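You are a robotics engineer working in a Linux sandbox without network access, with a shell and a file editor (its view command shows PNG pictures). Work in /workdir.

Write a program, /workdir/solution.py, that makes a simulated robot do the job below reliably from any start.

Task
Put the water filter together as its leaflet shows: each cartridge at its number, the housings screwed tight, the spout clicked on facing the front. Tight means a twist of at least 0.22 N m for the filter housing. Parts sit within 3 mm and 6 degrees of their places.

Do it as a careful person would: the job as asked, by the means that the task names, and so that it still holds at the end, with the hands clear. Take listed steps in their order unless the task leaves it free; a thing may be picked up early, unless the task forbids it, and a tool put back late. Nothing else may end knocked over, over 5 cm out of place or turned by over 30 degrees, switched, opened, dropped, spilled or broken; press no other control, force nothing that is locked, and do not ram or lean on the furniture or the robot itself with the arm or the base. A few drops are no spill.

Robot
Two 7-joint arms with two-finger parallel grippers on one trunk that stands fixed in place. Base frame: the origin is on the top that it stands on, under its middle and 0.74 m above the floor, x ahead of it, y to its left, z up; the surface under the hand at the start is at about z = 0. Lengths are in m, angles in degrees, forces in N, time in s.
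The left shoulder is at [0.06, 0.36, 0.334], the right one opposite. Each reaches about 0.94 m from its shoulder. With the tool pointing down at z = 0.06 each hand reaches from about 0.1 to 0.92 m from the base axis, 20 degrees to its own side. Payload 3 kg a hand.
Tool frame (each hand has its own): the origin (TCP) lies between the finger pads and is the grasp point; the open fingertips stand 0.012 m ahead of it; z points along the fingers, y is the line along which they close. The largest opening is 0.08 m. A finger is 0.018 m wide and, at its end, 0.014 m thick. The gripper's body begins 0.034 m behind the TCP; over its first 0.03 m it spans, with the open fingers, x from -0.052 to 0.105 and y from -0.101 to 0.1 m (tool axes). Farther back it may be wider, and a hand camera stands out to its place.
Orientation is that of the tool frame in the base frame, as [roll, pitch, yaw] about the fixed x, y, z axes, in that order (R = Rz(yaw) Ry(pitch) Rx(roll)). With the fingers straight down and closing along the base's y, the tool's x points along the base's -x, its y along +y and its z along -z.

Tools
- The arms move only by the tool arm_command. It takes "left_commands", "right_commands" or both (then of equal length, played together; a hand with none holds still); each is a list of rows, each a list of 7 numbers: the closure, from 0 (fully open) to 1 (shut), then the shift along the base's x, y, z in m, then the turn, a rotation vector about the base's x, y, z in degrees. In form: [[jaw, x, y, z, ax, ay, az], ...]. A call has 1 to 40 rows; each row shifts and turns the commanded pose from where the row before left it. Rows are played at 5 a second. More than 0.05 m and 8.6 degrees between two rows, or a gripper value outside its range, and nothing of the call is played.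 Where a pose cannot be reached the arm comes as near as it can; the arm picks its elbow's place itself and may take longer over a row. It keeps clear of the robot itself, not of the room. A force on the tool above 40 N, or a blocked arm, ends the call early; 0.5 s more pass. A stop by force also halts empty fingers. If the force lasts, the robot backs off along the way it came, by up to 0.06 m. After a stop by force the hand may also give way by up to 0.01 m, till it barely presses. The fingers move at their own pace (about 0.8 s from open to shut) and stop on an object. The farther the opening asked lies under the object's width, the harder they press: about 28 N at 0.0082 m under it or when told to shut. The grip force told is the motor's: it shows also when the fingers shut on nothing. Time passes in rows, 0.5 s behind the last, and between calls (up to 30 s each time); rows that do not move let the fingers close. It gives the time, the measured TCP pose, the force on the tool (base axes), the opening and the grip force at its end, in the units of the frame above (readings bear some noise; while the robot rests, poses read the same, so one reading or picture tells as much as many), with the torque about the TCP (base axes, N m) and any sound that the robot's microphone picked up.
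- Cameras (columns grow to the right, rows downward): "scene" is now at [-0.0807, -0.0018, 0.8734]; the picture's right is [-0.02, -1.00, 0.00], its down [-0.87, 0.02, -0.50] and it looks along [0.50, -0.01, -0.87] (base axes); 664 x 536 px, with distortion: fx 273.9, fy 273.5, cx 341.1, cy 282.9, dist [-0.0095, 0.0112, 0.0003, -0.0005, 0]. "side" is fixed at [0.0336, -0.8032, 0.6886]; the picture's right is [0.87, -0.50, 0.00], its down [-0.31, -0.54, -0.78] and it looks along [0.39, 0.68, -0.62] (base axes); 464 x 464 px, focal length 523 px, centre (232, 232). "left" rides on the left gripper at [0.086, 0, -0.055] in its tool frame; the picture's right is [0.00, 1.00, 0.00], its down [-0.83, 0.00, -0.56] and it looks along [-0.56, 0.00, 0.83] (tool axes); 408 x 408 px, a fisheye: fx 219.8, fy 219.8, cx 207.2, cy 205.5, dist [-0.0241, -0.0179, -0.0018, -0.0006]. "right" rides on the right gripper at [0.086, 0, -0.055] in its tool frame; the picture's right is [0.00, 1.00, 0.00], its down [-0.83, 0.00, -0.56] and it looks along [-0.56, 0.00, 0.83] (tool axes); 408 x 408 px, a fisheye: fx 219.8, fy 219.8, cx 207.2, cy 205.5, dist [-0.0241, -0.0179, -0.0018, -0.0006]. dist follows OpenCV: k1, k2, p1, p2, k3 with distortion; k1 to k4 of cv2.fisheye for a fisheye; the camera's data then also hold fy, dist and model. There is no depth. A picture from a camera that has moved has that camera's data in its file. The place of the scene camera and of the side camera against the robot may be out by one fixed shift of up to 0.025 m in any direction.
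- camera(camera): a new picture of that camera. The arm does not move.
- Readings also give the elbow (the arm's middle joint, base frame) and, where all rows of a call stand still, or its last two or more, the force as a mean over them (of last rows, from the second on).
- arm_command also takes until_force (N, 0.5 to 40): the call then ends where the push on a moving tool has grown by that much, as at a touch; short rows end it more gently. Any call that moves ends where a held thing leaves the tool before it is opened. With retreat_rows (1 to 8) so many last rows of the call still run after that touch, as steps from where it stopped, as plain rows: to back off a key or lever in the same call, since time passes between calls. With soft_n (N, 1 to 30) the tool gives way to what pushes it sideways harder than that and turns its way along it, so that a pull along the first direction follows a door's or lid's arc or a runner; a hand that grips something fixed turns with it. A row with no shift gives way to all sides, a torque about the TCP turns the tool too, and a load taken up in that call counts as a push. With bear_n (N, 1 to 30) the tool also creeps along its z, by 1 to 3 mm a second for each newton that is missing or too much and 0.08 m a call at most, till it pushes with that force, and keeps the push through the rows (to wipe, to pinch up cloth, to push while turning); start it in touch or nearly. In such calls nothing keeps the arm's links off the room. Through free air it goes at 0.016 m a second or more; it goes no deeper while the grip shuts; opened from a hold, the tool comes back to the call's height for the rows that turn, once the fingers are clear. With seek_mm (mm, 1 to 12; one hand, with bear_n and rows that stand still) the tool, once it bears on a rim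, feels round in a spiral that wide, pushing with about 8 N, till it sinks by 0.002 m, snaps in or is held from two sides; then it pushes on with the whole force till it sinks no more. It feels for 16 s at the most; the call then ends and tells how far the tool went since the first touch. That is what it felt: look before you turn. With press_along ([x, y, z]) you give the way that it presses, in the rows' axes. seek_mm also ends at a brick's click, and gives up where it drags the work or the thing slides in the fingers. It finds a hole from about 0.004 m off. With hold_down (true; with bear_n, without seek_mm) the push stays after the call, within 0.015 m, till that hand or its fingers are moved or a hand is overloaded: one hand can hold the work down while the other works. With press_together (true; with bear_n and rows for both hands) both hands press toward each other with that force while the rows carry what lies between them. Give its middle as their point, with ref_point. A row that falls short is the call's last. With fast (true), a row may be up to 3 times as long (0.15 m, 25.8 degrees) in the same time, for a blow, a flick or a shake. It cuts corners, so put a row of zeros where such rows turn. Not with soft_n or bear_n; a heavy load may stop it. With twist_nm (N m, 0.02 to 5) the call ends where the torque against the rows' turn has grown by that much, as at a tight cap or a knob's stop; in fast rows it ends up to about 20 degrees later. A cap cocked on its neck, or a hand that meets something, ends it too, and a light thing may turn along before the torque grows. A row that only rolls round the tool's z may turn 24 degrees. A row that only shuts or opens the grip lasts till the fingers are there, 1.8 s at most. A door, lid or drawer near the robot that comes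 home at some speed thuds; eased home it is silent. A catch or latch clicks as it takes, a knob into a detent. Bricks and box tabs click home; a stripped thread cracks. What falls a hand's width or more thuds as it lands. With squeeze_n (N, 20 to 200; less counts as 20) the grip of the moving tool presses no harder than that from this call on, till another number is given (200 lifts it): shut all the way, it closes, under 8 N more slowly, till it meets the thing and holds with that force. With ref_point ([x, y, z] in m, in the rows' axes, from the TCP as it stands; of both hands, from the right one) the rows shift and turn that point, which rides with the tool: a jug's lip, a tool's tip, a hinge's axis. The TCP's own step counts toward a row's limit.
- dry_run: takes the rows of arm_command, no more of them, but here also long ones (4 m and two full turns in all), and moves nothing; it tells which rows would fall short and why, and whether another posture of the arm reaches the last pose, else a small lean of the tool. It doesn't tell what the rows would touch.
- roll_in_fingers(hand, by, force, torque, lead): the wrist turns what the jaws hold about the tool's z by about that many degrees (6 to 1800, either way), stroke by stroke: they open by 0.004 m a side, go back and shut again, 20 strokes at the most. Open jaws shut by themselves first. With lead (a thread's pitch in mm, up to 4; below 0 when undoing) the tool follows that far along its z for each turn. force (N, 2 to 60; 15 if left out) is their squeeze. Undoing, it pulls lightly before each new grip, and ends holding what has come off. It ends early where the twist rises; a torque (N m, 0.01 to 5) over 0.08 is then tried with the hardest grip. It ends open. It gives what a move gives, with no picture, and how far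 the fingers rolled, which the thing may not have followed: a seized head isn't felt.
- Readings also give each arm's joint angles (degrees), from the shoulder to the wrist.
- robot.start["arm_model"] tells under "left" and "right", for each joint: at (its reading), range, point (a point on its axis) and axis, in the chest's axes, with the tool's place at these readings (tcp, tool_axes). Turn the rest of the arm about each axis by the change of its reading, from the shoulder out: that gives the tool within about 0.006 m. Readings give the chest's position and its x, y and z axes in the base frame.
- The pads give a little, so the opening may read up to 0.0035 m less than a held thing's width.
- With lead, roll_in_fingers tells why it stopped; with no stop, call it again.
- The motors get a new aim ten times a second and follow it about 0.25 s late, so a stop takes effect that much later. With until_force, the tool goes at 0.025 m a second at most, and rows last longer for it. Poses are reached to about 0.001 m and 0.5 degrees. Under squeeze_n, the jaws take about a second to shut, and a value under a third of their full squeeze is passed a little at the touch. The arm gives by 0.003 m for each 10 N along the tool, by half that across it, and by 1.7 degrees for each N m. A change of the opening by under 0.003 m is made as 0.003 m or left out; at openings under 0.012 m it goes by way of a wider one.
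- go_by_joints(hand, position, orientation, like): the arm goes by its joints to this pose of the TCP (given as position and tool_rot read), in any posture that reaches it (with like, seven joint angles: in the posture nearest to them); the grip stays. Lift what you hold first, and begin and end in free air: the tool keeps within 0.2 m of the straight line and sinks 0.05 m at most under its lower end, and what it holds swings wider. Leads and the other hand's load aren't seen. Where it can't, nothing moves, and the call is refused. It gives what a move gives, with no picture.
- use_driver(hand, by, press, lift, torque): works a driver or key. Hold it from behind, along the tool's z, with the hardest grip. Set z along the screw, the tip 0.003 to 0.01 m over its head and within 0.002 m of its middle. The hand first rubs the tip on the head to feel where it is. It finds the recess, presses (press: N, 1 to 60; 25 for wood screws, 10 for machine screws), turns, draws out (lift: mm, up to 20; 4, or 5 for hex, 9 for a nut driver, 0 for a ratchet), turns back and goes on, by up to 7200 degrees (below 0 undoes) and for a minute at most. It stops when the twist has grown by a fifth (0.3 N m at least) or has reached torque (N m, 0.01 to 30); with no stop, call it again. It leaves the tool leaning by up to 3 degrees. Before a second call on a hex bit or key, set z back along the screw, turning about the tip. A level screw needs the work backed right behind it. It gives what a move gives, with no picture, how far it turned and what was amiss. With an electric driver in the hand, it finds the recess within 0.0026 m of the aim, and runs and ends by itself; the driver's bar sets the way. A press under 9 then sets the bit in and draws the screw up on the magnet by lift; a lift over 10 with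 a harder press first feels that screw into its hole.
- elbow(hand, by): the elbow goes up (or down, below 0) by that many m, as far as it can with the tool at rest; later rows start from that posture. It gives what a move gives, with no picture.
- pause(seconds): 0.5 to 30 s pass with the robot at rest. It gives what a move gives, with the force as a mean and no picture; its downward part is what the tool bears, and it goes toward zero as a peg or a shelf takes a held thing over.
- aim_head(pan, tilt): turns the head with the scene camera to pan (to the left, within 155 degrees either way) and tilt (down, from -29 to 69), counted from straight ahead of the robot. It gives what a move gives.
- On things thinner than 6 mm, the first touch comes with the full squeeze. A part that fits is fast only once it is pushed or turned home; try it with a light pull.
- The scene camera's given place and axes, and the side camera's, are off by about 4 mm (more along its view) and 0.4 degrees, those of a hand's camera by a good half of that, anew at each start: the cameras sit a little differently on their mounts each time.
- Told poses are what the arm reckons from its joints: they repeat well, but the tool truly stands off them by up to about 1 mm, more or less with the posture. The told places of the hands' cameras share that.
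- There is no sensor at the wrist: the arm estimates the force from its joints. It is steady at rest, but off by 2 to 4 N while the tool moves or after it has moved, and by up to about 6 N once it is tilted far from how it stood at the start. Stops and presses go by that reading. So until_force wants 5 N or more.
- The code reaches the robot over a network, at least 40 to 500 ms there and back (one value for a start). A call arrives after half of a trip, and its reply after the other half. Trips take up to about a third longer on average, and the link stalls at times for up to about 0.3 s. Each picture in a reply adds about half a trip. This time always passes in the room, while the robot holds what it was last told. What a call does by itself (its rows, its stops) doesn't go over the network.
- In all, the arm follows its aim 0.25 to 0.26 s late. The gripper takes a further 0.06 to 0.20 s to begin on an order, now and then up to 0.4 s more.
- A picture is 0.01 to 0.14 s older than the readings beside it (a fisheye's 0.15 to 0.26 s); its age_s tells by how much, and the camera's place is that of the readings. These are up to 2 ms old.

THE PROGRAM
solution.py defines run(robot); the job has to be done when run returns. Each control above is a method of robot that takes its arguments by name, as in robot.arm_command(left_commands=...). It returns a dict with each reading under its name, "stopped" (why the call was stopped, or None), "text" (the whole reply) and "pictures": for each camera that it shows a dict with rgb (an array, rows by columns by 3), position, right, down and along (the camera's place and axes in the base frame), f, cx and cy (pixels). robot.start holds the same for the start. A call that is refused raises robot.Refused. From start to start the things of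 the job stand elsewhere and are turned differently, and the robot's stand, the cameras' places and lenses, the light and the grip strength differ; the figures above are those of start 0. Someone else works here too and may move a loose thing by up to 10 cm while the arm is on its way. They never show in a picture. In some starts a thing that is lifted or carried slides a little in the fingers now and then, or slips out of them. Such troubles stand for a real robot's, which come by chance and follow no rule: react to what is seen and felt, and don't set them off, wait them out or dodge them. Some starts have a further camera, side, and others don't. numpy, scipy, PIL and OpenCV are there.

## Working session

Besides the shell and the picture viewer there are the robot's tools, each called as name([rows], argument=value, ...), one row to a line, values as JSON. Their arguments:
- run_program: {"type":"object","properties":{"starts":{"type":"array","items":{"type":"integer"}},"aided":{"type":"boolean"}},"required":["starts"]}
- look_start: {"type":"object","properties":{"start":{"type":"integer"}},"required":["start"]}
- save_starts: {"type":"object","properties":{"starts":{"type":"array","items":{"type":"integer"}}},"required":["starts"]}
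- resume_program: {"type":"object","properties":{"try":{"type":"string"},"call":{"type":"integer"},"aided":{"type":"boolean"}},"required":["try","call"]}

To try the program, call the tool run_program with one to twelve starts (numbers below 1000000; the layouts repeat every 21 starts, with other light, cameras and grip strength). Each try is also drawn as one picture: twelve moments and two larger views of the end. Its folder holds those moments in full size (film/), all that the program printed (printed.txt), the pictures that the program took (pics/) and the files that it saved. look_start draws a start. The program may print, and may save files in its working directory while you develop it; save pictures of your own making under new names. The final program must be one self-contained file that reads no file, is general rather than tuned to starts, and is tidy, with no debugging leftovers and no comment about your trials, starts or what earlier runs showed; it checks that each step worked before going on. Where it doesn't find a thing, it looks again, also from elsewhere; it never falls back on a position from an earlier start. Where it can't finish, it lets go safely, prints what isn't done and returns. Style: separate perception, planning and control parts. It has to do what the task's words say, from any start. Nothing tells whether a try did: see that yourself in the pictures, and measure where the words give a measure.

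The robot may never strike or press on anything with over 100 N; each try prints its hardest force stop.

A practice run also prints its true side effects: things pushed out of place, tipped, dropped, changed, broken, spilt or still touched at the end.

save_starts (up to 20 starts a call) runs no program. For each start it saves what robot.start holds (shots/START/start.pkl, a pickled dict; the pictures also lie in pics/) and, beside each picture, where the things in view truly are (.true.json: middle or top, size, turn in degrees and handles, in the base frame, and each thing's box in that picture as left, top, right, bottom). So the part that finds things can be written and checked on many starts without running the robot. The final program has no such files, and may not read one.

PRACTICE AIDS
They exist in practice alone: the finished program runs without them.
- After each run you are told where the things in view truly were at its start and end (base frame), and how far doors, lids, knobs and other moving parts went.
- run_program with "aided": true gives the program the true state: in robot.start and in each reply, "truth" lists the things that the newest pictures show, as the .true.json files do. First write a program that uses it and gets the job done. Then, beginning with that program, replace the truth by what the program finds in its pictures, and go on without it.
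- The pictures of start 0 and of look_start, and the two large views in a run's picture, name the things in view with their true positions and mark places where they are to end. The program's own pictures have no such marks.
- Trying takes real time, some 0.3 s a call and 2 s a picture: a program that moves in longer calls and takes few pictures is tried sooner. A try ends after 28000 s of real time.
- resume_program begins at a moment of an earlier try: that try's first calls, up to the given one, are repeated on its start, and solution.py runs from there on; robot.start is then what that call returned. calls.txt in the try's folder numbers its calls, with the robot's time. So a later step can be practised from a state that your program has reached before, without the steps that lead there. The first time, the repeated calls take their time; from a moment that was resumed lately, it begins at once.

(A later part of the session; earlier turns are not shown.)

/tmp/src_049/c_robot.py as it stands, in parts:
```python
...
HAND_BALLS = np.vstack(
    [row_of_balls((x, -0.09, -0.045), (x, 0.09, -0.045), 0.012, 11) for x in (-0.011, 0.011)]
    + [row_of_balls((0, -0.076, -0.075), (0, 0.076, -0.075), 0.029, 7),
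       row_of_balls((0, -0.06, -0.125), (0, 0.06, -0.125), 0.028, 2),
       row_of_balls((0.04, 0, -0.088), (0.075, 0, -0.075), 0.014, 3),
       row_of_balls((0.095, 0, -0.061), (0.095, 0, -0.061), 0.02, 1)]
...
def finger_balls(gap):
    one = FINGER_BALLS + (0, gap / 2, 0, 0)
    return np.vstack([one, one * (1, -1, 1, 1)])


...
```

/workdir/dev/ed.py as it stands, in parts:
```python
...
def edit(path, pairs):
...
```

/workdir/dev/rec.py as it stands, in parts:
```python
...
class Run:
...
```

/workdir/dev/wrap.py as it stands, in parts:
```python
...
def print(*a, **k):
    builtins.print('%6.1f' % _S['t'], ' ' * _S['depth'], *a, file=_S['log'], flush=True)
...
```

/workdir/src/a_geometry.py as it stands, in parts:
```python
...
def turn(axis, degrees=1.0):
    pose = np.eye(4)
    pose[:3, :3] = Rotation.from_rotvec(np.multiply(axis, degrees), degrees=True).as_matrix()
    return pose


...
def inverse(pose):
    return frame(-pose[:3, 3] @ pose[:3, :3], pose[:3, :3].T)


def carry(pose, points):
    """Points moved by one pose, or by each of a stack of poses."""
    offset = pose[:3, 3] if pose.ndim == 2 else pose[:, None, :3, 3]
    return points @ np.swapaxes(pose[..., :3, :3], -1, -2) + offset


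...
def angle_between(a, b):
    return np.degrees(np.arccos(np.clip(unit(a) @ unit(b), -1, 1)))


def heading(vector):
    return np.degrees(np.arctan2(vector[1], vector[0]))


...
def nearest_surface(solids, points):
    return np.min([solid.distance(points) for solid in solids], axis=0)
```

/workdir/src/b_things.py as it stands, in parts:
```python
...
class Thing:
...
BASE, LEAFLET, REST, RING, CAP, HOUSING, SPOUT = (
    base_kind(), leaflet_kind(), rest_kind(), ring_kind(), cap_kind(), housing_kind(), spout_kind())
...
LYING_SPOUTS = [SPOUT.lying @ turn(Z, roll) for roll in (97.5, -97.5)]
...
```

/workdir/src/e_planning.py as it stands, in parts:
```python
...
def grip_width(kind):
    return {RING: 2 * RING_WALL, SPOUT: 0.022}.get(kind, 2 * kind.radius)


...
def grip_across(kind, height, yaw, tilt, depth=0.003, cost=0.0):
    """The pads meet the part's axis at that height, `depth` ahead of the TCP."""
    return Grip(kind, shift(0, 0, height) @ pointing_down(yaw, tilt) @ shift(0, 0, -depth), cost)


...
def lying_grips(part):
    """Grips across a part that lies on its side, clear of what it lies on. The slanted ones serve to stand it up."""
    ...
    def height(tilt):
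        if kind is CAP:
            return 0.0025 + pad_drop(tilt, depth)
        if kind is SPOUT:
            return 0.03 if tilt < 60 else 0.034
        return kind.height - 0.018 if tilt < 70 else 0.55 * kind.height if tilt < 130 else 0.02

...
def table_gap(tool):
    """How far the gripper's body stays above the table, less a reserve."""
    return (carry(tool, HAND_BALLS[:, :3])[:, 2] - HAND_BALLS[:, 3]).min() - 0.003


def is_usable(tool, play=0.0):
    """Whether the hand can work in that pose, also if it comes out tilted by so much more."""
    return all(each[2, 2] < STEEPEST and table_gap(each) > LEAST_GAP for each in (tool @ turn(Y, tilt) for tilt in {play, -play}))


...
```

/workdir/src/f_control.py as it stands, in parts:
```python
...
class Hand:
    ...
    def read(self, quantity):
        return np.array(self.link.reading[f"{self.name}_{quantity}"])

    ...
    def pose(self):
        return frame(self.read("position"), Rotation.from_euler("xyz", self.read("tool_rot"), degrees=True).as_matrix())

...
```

```bash
cd /workdir; cat > dev/q62.py <<'E'
import sys; A=sys.argv[1:]; sys.argv=sys.argv[:1]
exec(open('/workdir/dev/plan_run.py').read())
part=Thing(SPOUT,LYING_SPOUTS[0])
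for g in lying_grips(part):
    if g.tool[2,2]<-0.3: print('tilt %.0f cost %.0f z %.1f gap up %.1f (+3: %.1f)  gap lying %.1f usable %s'%(angle_between(-g.tool[:3,2],Z),g.cost,g.tool[2,3]*1e3,table_gap(g.tool)*1e3,min(table_gap(g.tool@turn(Y,t)) for t in(3,-3))*1e3,table_gap(part.pose@g.tool)*1e3,is_usable(part.pose@g.tool)), 'xdir %.2f'%(part.pose@g.tool)[2,0])
for run in A:
    R=Run('runs/'+run)
    for l in R.looks:
        if l['held'] and l['held'][0][0]=='spout' and 'set_down' in l['stack'][-1]:
            g=inverse(l['held'][0][1])@l['tool']; print(run,l['index'],'tilt %.1f z %.1f gap %.1f'%(angle_between(-g[:3,2],Z),g[2,3]*1e3,table_gap(g)*1e3),'lean %.0f'%Thing(SPOUT,l['held'][0][1]).lean,l['hand'],l['tool'][:2,3])
    del R
E
OPENBLAS_NUM_THREADS=1 timeout 500 python dev/q62.py 049_start44 049_start49 049_start45
```

```text
tilt 45 cost 0 z 35.3 gap up 28.5 (+3: 25.0)  gap lying -36.9 usable False xdir -0.75
tilt 45 cost 0 z 35.3 gap up -11.7 (+3: -17.5)  gap lying 6.3 usable True xdir 0.75
tilt 55 cost 30 z 34.3 gap up 15.7 (+3: 12.1)  gap lying -16.6 usable False xdir -0.63
tilt 55 cost 30 z 34.3 gap up -31.5 (+3: -36.9)  gap lying 18.9 usable True xdir 0.63
tilt 66 cost 63 z 37.1 gap up 5.6 (+3: 2.1)  gap lying 5.5 usable True xdir -0.47
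tilt 66 cost 63 z 37.1 gap up -47.9 (+3: -52.8)  gap lying 31.7 usable True xdir 0.47
049_start44 1009 tilt 67.1 z 34.5 gap 1.8 lean 94 right [ 0.323 -0.283]
049_start44 1026 tilt 66.8 z 34.2 gap 1.8 lean 94 right [ 0.323 -0.278]
049_start49 1286 tilt 108.7 z 34.9 gap -97.7 lean 94 left [ 0.443 -0.142]
049_start49 1306 tilt 67.5 z 35.1 gap 1.9 lean 94 right [ 0.443 -0.141]
049_start49 1323 tilt 67.2 z 34.2 gap 1.2 lean 94 right [ 0.44  -0.142]
049_start49 1342 tilt 66.8 z 34.4 gap 2.0 lean 94 right [ 0.444 -0.14 ]
049_start49 1365 tilt 66.9 z 33.9 gap 1.3 lean 94 left [ 0.438 -0.141]
049_start49 1431 tilt 67.0 z 33.0 gap 0.4 lean 94 left [ 0.442 -0.141]
049_start49 1451 tilt 66.0 z 33.3 gap 1.8 lean 94 right [ 0.44  -0.138]
049_start49 1473 tilt 67.0 z 33.5 gap 0.9 lean 94 left [ 0.44  -0.138]
049_start49 1500 tilt 67.3 z 36.0 gap 3.0 lean 0 right [ 0.44  -0.146]
049_start45 1568 tilt 91.3 z 33.7 gap -85.6 lean 94 right [ 0.422 -0.24 ]
049_start45 1586 tilt 67.1 z 33.1 gap 0.3 lean 94 right [ 0.422 -0.24 ]
049_start45 1604 tilt 66.8 z 33.8 gap 1.4 lean 94 right [ 0.423 -0.239]
049_start45 1622 tilt 66.8 z 34.7 gap 2.3 lean 0 right [ 0.423 -0.246]
```

```bash
cd /workdir; cat > dev/q63.py <<'E'
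exec(open('/workdir/dev/offline.py').read())
for k,pose in enumerate(LYING_SPOUTS):
  part=Thing(SPOUT,pose); up=heading(part.pose[2,:2])
  for h in (0.034,0.036,0.037,0.038,0.039):
    for yaw,side in ((0,1),(180,-1)):
        g=grip_across(SPOUT,h,up+yaw,side*66,0.0075)
        if (pose@g.tool)[2,0]>0: continue
        way = g.hand_balls[:, :3] - np.linspace(0, 0.06, 9)[:, None, None] * Z; shut = finger_balls(grip_width(SPOUT))
        print(k,h,'open %.1f shut %.1f'%((nearest_surface(SPOUT.solids, carry(g.tool, way)) - g.hand_balls[:, 3]).min()*1e3,(nearest_surface(SPOUT.solids[2:], carry(g.tool, shut[:, :3])) - shut[:, 3]).min()*1e3),'gap up %.1f lying %.1f'%(table_gap(g.tool)*1e3,table_gap(pose@g.tool)*1e3))
print(HAND_BALLS[np.argsort(-HAND_BALLS[:,2]-HAND_BALLS[:,3])[:12]])
E
OPENBLAS_NUM_THREADS=1 python dev/q63.py; sed -n 1,60p src/c_robot.py
```

```text
0 0.034 open 5.9 shut 4.4 gap up 5.6 lying 5.5
0 0.036 open 4.4 shut 2.8 gap up 7.6 lying 5.4
0 0.037 open 3.5 shut 1.8 gap up 8.6 lying 5.3
0 0.038 open 2.6 shut 0.8 gap up 9.6 lying 5.2
0 0.039 open 1.6 shut -0.2 gap up 10.6 lying 5.2
1 0.034 open 5.9 shut 4.4 gap up 5.6 lying 5.5
1 0.036 open 4.4 shut 2.8 gap up 7.6 lying 5.4
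1 0.037 open 3.5 shut 1.8 gap up 8.6 lying 5.3
1 0.038 open 2.6 shut 0.8 gap up 9.6 lying 5.2
1 0.039 open 1.6 shut -0.2 gap up 10.6 lying 5.2
[[-0.011 -0.09  -0.045  0.012]
 [-0.011 -0.072 -0.045  0.012]
 [-0.011 -0.054 -0.045  0.012]
 [-0.011 -0.036 -0.045  0.012]
 [-0.011 -0.018 -0.045  0.012]
 [-0.011  0.    -0.045  0.012]
 [-0.011  0.018 -0.045  0.012]
 [-0.011  0.036 -0.045  0.012]
 [-0.011  0.054 -0.045  0.012]
 [-0.011  0.072 -0.045  0.012]
 [-0.011  0.09  -0.045  0.012]
 [ 0.011 -0.09  -0.045  0.012]]
# ======================================================================================
# Model of the robot
# ======================================================================================

def row_of_balls(start, end, radius, count):
    return np.c_[np.linspace(start, end, count), np.full(count, radius)]


HAND_BALLS = np.vstack(
    [row_of_balls((x, -0.09, -0.045), (x, 0.09, -0.045), 0.012, 11) for x in (-0.011, 0.011)]
    + [row_of_balls((0, -0.076, -0.075), (0, 0.076, -0.075), 0.029, 7),
       row_of_balls((0, -0.06, -0.125), (0, 0.06, -0.125), 0.028, 2),
       row_of_balls((0.04, 0, -0.088), (0.075, 0, -0.075), 0.014, 3),
       row_of_balls((0.095, 0, -0.061), (0.095, 0, -0.061), 0.02, 1)]
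    + [row_of_balls((-0.041, y, -0.054), (-0.041, y, -0.074), 0.013, 2) for y in (-0.008, 0.008)])
COARSE_HAND = np.vstack([row_of_balls((0, -0.076, -0.06), (0, 0.076, -0.06), 0.028, 5),
                         row_of_balls((0, -0.07, -0.105), (0, 0.07, -0.105), 0.03, 2),
                         [(-0.036, 0, -0.062, 0.022), (0.055, 0, -0.083, 0.018), (0.095, 0, -0.061, 0.02)]])
FINGER_BALLS = np.array([(x, y, z, 0.005) for x in (-0.0045, 0.0045)
                         for y, z in ((0.005, 0.007), (0.0115, 0.007), (0.005, -0.002), (0.014, -0.003),
                                      (0.007, -0.011), (0.019, -0.012), (0.025, -0.021), (0.014, -0.022))])
PEDESTAL = np.vstack([ring_of(12) * 0.073, ring_of(12) * 0.06 + 0.14 * Z, grid((-0.15,), (-0.05, 0.05), 0.09)]
                     + [grid((x,), (-y, y), z) for x, y in ((0.008, 0.094), (-0.008, 0.095), (-0.15, 0.07))
                        for z in (0, 0.014)])
POST = [Drum(0.049, 0, 0.06), Drum(0.03, 0, 0.09), Block((-0.11, -0.025, 0.086), (0.073, 0.025, 0.108)),
        Rod((0, 0, 0.1), (-0.1, 0, 0.85), 0.018), Rod((-0.1, 0, 0.8), (-0.1, 0, 0.9), 0.09)]

STAND_BALLS = np.vstack([row_of_balls((0, 0, 0.02), (0, 0, 0.14), 0.075, 3), row_of_balls((-0.08, 0, 0.04), (-0.08, 0, 0.04), 0.09, 1)]
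                        + [row_of_balls((0, y, 0.005), (-0.06, y, 0.005), 0.028, 3) for y in (-0.075, 0.075)])
POST_BALLS = np.vstack([row_of_balls((0, 0, 0.01), (0, 0, 0.05), 0.058, 2), row_of_balls((-0.1, 0, 0.1), (0.06, 0, 0.1), 0.035, 6),
                        row_of_balls((0, 0, 0.1), (-0.06, 0, 0.55), 0.025, 15)])


def finger_balls(gap):
    one = FINGER_BALLS + (0, gap / 2, 0, 0)
    return np.vstack([one, one * (1, -1, 1, 1)])


class Arm:
    """Kinematics of one arm, and its body as a set of balls."""

    def __init__(self, hand, start):
        model = start["arm_model"][hand]
        chest = frame(start["chest position"], np.transpose(start["chest axes"]))
        self.axis = unit(np.array(model["axis"]) @ chest[:3, :3].T)
        self.point = carry(chest, np.array(model["point"]))
        self.at = np.array(model["at"])
        self.low, self.high = np.transpose(model["range"])
        self.tool = chest @ frame(model["tcp"], Rotation.from_matrix(np.transpose(model["tool_axes"])).as_matrix())
        self.roll_sense = np.sign(self.axis[6] @ self.tool[:3, 2])
        self.skew = np.cross(np.eye(3), self.axis[:, None])
        self.shoulder = self.point[1]
        self.pedestal = Hull(PEDESTAL + self.shoulder * (1, 1, 0))
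        self.link_of_ball, self.balls = self._body()

    def _body(self):
        shoulder, elbow, wrist, side = self.point[1], self.point[3], self.point[4], self.axis
        upper = unit(self.point[2] - shoulder)
        fore = side[4] * np.sign(side[4] @ (wrist - elbow))
        tcp, along = self.tool[:3, 3], self.tool[:3, 2]
```

```bash
cd /workdir; python - <<'E'
exec(open('dev/ed.py').read())
edit('src/e_planning.py',[("return 0.03 if tilt < 60 else 0.034","return 0.03 if tilt < 60 else 0.036")])
E
awk 'length>124 {print FILENAME":"FNR": "length": "$0}' src/*.py; sed -n 1,60p src/a_geometry.py
```

```text
src/b_things.py:205: 132:     edges += [rim(radius, z, "steel", count=18, sides=(1,), silhouette=False) for radius, z in ((0.0145, 0.0147), (0.0082, 0.0628))]
src/c_robot.py:28: 135: STAND_BALLS = np.vstack([row_of_balls((0, 0, 0.02), (0, 0, 0.14), 0.075, 3), row_of_balls((-0.08, 0, 0.04), (-0.08, 0, 0.04), 0.09, 1)]
src/c_robot.py:30: 131: POST_BALLS = np.vstack([row_of_balls((0, 0, 0.01), (0, 0, 0.05), 0.058, 2), row_of_balls((-0.1, 0, 0.1), (0.06, 0, 0.1), 0.035, 6),
src/d_perception.py:252: 130:         self.spots = np.stack(np.meshgrid(*(np.arange(low[i], high[i], CELL) for i in (0, 1)), [0.0], indexing="ij"), -1)[:, :, 0]
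src/d_perception.py:253: 128:         self.wanted = np.ones(self.spots.shape[:2], bool) if middle is None else length((self.spots - middle)[..., :2]) < radius
src/d_perception.py:314: 125:         spots = carry(known[0].pose, grid(np.linspace(-0.048, 0.048, 7), BODY_MIDDLE + np.linspace(-0.152, 0.152, 20), DECK))
src/d_perception.py:329: 135:             guesses = self.fittest([Thing(kind, guess.pose @ turn(Z, roll)) for guess in guesses for roll in range(0, 360, 20)], known)
src/d_perception.py:330: 126:         found = [judged(fit(guess, self.views, known, ASKEW, 0.008)[0], self.views, known, ASKEW, 0.004) for guess in guesses]
src/e_planning.py:97: 128:             if carry(part.pose @ grip.tool, tips)[:, 2].min() > part.floor + 0.0005 and (kind is not SPOUT or grip.spares_tube)]
src/e_planning.py:113: 130:     return all(each[2, 2] < STEEPEST and table_gap(each) > LEAST_GAP for each in (tool @ turn(Y, tilt) for tilt in {play, -play}))
src/e_planning.py:189: 128:                               cost=4 * abs(tilt) + 2 * abs(slant) + 200 * abs(off_middle) + yaw % 180) for far, slant in SHOVES]
src/e_planning.py:297: 131:         gaps = gaps_along((0.02 if part and grip and part.kind is RING else 0, 0.08, 0.16, 0.3, 0.5, 0.75, 1), way_out, hand_balls)
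src/e_planning.py:394: 125:             return [other for other in others if other.hand == hand and length(reach.tool[:3, 3] - other.tool[:3, 3]) < 0.03]
src/e_planning.py:494: 135:                     or any(self.picking(hand, part, grips_to_rest(part, LYING), caution, others) for hand in HANDS) and part.lean > 45)
src/f_control.py:185: 125:                                        orientation=Rotation.from_matrix(goal[:3, :3]).as_euler("xyz", degrees=True).tolist())
src/f_control.py:325: 125:         hand.load = Thing(part.kind, shift(0, (inverse(reach.grip.tool) - in_hand)[1] @ (*part.kind.middle, 1), 0) @ in_hand)
"""Assembles the water filter: rings, cartridges, caps, housings, spout.

The file has five parts: geometry, the models of things and robot, perception, planning and control,
followed by the job itself. Lengths are in metres, angles in degrees, poses are 4 x 4 matrices.
"""
import contextlib
import copy
import functools
import itertools
import operator

import cv2
import numpy as np
from scipy.ndimage import gaussian_filter
from scipy.spatial import ConvexHull
from scipy.spatial.transform import Rotation

HANDS = ("left", "right")
OTHER = {"left": "right", "right": "left"}
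X, Y, Z = np.eye(3)


class Setback(Exception):
    """A step did not work out; it may be tried again."""


class Lost(Setback):
    """Something is not where it was believed to be, so the table has to be looked over again."""


class Barred(Setback):
    """An arm cannot get where it was meant to go."""


# ======================================================================================
# Geometry
# ======================================================================================

def shift(*offset):
    pose = np.eye(4)
    pose[:3, 3] = np.ravel(offset)
    return pose


def turn(axis, degrees=1.0):
    pose = np.eye(4)
    pose[:3, :3] = Rotation.from_rotvec(np.multiply(axis, degrees), degrees=True).as_matrix()
    return pose


def frame(position, axes):
    pose = shift(position)
    pose[:3, :3] = axes
    return pose


def inverse(pose):
    return frame(-pose[:3, 3] @ pose[:3, :3], pose[:3, :3].T)
```

```bash
cd /workdir; sed -n 60,169p src/a_geometry.py; sed -n 60,125p src/c_robot.py; python -m pyflakes --version; cat dev/ed.py
```

```text
def carry(pose, points):
    """Points moved by one pose, or by each of a stack of poses."""
    offset = pose[:3, 3] if pose.ndim == 2 else pose[:, None, :3, 3]
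    return points @ np.swapaxes(pose[..., :3, :3], -1, -2) + offset


def length(vectors):
    return np.sqrt(np.einsum("...i,...i", vectors, vectors))


def unit(vectors):
    return vectors / (length(vectors)[..., None] + 1e-12)


def angle_between(a, b):
    return np.degrees(np.arccos(np.clip(unit(a) @ unit(b), -1, 1)))


def heading(vector):
    return np.degrees(np.arctan2(vector[1], vector[0]))


def rotation_vectors(rotations):
    """Axis times angle, in radians, for a stack of rotation matrices."""
    sines = (rotations[:, (2, 0, 1), (1, 2, 0)] - rotations[:, (1, 2, 0), (2, 0, 1)]) / 2
    return unit(sines) * np.arctan2(length(sines), (np.trace(rotations, axis1=1, axis2=2) - 1) / 2)[:, None]


def step_between(start, goal):
    """Shift and rotation vector, in the base's axes, that lead from one pose to another."""
    rotation = Rotation.from_matrix(goal[:3, :3] @ start[:3, :3].T)
    return np.r_[goal[:3, 3] - start[:3, 3], rotation.as_rotvec(degrees=True)]


def stepped(pose, step):
    return frame(pose[:3, 3] + step[:3], turn(step[3:])[:3, :3] @ pose[:3, :3])


def pointing_down(yaw, tilt=0.0):
    """Tool orientation: fingers down, then tilted about their closing line, then turned about z."""
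    return turn(Z, yaw) @ turn(Y, 180 + tilt)


def ramp(values, start, end):
    """0 at start, 1 at end, level beyond."""
    return np.clip((values - start) / (end - start), 0, 1)


def ring_of(count):
    angles = np.arange(count) * 2 * np.pi / count
    return np.c_[np.cos(angles), np.sin(angles), np.zeros(count)]


class Block:
    def __init__(self, low, high, axes=np.eye(3)):
        self.middle, self.half, self.axes = np.add(low, high) / 2, np.abs(np.subtract(high, low)) / 2, axes

    def distance(self, points):
        excess = np.abs(points @ self.axes - self.middle) - self.half
        deepest = np.maximum(np.maximum(excess[..., 0], excess[..., 1]), excess[..., 2])
        return length(np.maximum(excess, 0)) + np.minimum(deepest, 0)

    def skin(self):
        lattice = np.array(list(itertools.product(np.linspace(-1, 1, 9), repeat=3)))
        return (self.middle + self.half * lattice[(np.abs(lattice) == 1).sum(1) >= 2]) @ self.axes.T


class Drum:
    """An upright cylinder, or a tube where a bore is given."""

    def __init__(self, radius, bottom, top, at=(0.0, 0.0), bore=None):
        self.radius, self.bottom, self.top, self.at, self.bore = radius, bottom, top, at, bore

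    def distance(self, points):
        reach = np.hypot(points[..., 0] - self.at[0], points[..., 1] - self.at[1])
        side = reach - self.radius if self.bore is None else np.maximum(reach - self.radius, self.bore - reach)
        end = np.maximum(self.bottom - points[..., 2], points[..., 2] - self.top)
        return np.hypot(np.maximum(side, 0), np.maximum(end, 0)) + np.minimum(np.maximum(side, end), 0)

    def skin(self):
        return np.vstack([ring_of(16) * self.radius + (*self.at, z) for z in (self.bottom, self.top)])


class Rod:
    def __init__(self, start, end, radius):
        self.start, self.span, self.radius = np.array(start), np.subtract(end, start), radius

    def distance(self, points):
        offset = points - self.start
        share = np.clip(offset @ self.span / (self.span @ self.span), 0, 1)
        return length(offset - share[..., None] * self.span) - self.radius

    def skin(self):
        star = np.vstack([np.eye(3), -np.eye(3)]) * self.radius
        return np.vstack([self.start + star, self.start + self.span + star])


class Hull:
    def __init__(self, corners):
        self.planes = np.unique(ConvexHull(corners).equations.round(6), axis=0)

    def distance(self, points):
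        return (points @ self.planes[:, :3].T + self.planes[:, 3]).max(-1)


def nearest_surface(solids, points):
    return np.min([solid.distance(points) for solid in solids], axis=0)


        tcp, along = self.tool[:3, 3], self.tool[:3, 2]
        body = [(0, shoulder - 0.075 * side[1], 0.056), (0, shoulder - 0.03 * side[1], 0.06),
                (0, shoulder - 0.06 * Z - 0.04 * side[1], 0.058), (0, shoulder - 0.12 * Z, 0.06),
                (0, shoulder - 0.17 * Z, 0.06),
                (1, shoulder + 0.03 * side[1], 0.058), (1, shoulder + 0.075 * side[1], 0.056),
                (1, shoulder + 0.06 * upper + 0.04 * side[1], 0.058), (1, shoulder + 0.12 * upper, 0.058),
                (1, shoulder + 0.17 * upper, 0.058),
                (2, shoulder + 0.22 * upper, 0.06), (2, shoulder + 0.26 * upper, 0.055),
                (2, elbow + 0.02 * side[3], 0.055), (2, elbow + 0.06 * side[3], 0.053),
                (3, elbow - 0.02 * side[3], 0.055), (3, elbow - 0.06 * side[3], 0.053),
                (3, wrist - 0.33 * fore, 0.055), (3, wrist - 0.28 * fore, 0.057),
                (4, wrist - 0.22 * fore, 0.056), (4, wrist - 0.18 * fore + 0.04 * side[5], 0.046),
                (4, wrist - 0.125 * fore + 0.068 * side[5], 0.042), (4, wrist - 0.065 * fore + 0.078 * side[5], 0.044),
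                (4, wrist + 0.03 * side[5], 0.052), (4, wrist + 0.08 * side[5], 0.05),
                (5, wrist - 0.008 * side[5], 0.052), (5, tcp - 0.245 * along, 0.047), (5, tcp - 0.2 * along, 0.047),
                (6, tcp - 0.165 * along, 0.046), (6, tcp - 0.135 * along, 0.046)]
        return np.array([b[0] for b in body]), np.array([[*b[1], b[2]] for b in body])

    def links(self, joints):
        angle = np.radians(np.atleast_2d(joints) - self.at)[..., None, None]
        rotation = np.eye(3) + np.sin(angle) * self.skew + (1 - np.cos(angle)) * (self.skew @ self.skew)
        links = np.zeros(rotation.shape[:2] + (4, 4))
        links[..., :3, :3], links[..., 3, 3] = rotation, 1
        links[..., :3, 3] = self.point - (rotation @ self.point[..., None])[..., 0]
        for joint in range(1, 7):
            links[:, joint] = links[:, joint - 1] @ links[:, joint]
        return links

    def tool_poses(self, joints):
        return self.links(joints)[:, 6] @ self.tool

    def placed_balls(self, joints, tool_balls):
        """Middles (postures x balls x 3) and radii of the arm's balls, followed by those that ride on the tool."""
        links = self.links(joints)
        placed = [carry(links[:, link], self.balls[self.link_of_ball == link, :3]) for link in range(7)]
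        placed.append(carry(links[:, 6] @ self.tool, tool_balls[:, :3]))
        return np.concatenate(placed, axis=1), np.r_[self.balls[:, 3], tool_balls[:, 3]]

    def solve(self, goals, joints, rounds=30, margin=5.0):
        """Postures that reach the goals by the least joint motion from the given ones, and which of them do."""
        solutions = np.array(np.atleast_2d(joints), float)
        goals = np.broadcast_to(goals, (len(solutions), 4, 4))
        low, high = self.low + margin, self.high - margin
        open_cases, misses = np.arange(len(solutions)), np.zeros(len(solutions))
        for _ in range(rounds):
            joints = solutions[open_cases]
            links = self.links(joints)
            tool = links[:, 6] @ self.tool
            twist = rotation_vectors(goals[open_cases, :3, :3] @ tool[:, :3, :3].transpose(0, 2, 1))
            error = np.c_[goals[open_cases, :3, 3] - tool[:, :3, 3], 0.3 * twist]
            misses[open_cases] = size = np.linalg.norm(error, axis=1)
            axes = (links[..., :3, :3] @ self.axis[..., None])[..., 0]
            points = (links[..., :3, :3] @ self.point[..., None])[..., 0] + links[..., :3, 3]
            jacobian = np.concatenate([np.cross(axes, tool[:, None, :3, 3] - points), 0.3 * axes], -1)
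            pull = (jacobian @ error[..., None])[..., 0]
            jacobian *= ~((joints <= low) & (pull < 0) | (joints >= high) & (pull > 0))[..., None]
            normal = jacobian.transpose(0, 2, 1) @ jacobian + (1e-5 + 0.05 * size ** 2)[:, None, None] * np.eye(6)
            change = np.degrees(jacobian @ np.linalg.solve(normal, error[..., None]))[..., 0]
            change *= np.minimum(1, 25 / (np.abs(change).max(1, keepdims=True) + 1e-9))
            solutions[open_cases] = np.clip(joints + change, low, high)
            open_cases = open_cases[size > 3e-4]
            if not len(open_cases):
                break
        return solutions, misses < 1e-3


import re
def edit(path, pairs):
    s = open(path).read()
    for old, new in pairs:
        if isinstance(old, tuple):
            a = s.index(old[0]); b = s.index(old[1], a) if old[1] else len(s); s = s[:a] + new + s[b:]
        else:
            assert s.count(old) == 1, (path, s.count(old), old); s = s.replace(old, new)
    open(path, 'w').write(s)
python3.13: No module named pyflakes
```

```bash
cd /workdir; awk 'length>120 && length<=124 {print FILENAME":"FNR": "length": "$0}' src/*.py
```

```text
src/b_things.py:185: 122:     return Kind("cap", radius, height, [Drum(radius, 0, height)], edges, [("orange", filling(0.016, 0.003, 0.011, 2), 1)])
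src/b_things.py:203: 124:     edges = [rim(0.0147, 0, "steel", count=14), flanks(0.0147, 0.002, 0.012, "steel"), flanks(0.0108, 0.03, 0.058, "steel"),
src/d_perception.py:32: 124:     return (np.abs(spots[..., 0] - x) < TABLE_AROUND_BASE.half[0]) & (np.abs(spots[..., 1] - y) < TABLE_AROUND_BASE.half[1])
src/d_perception.py:384: 121:     """A vote, the stronger the closer the view, by the dark inner wall that shows within the rim of a cap's open end."""
src/d_perception.py:454: 122:     found = [judged(Thing(load.kind, pivot @ slide @ inverse(pivot) @ tool @ load.pose), [view], [], spread, 0.003, pivot)
src/d_perception.py:496: 124:         """Looks for all parts that are neither mounted nor held, the surest colours first. Tells whether any is missing."""
src/e_planning.py:38: 122:         """A cap that is held by its open end is too low to be turned over on the table; the other hand has to take it."""
src/e_planning.py:120: 122:     stances = {UPRIGHT: [np.eye(4)], LYING: LYING_SPOUTS if kind is SPOUT else [as_held], INVERTED: [kind.inverted]}[lean]
src/e_planning.py:166: 124:     return [Reach(tool, -0.12 * tool[:3, 2], -0.12 * tool[:3, 2], grip.hand_balls, target=target) for target, tool in tools]
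src/e_planning.py:171: 122:     return [Reach(tool, rise * Z, rise * Z, np.vstack([HAND_BALLS, finger_balls(opening)]), cost) for tool, cost in tools]
src/e_planning.py:178: 122:     choices = itertools.product((0, 90, 180, 270), (0, 0.33, -0.33), levels, (0, 90, 180, 270), (0, 12, -12, 25, -25, 38))
src/e_planning.py:207: 121:     """For each of three sides, tool poses from which the camera has a close, slanted view of the table under a point."""
src/e_planning.py:248: 123:                  between(middles[:, 10:], self.other_middles, self.other_radii) - radii[10:] - 0.05 - 0.035 * self.caution,
src/e_planning.py:281: 124:         for middles in ([], raised, [READY], [raised[0], READY, raised[1]], [(READY + goal) / 2], [(READY + self.now) / 2]):
src/e_planning.py:295: 124:         way_in, way_out, hand_balls, load = map(operator.attrgetter, ("way_in", "way_out", "hand_balls", "grip.load_balls"))
src/e_planning.py:332: 123:         costs = costs + 0.5 * effort(self.now, joints) + effort(READY, joints) + 12000 * np.maximum(0, 0.014 - gaps[index])
src/e_planning.py:459: 123:         picks = (self.picking(hand, part, grips_to_rest(part, lean), caution, ignored) for hand in HANDS if part.lean > 45)
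src/e_planning.py:505: 124:         """The less, the more room the hands would have once a part is shoved that way; None if something is in its path."""
src/e_planning.py:527: 123:         """The best way to get a part for a seat, or at least to get at it; one that lies on the base has to be the one."""
src/e_planning.py:552: 121:         """Reaches for the hand that holds a cap and for the other one, which takes it from the far end and crosswise."""
src/f_control.py:184: 123:                 reply = self.link.call("go_by_joints", hand=self.name, position=goal[:3, 3].tolist(), like=joints.tolist(),
src/g_job.py:240: 121:         """One stroke: brisk while the thread is known to run free, then by feel. Tells whether the housing got tight."""
```

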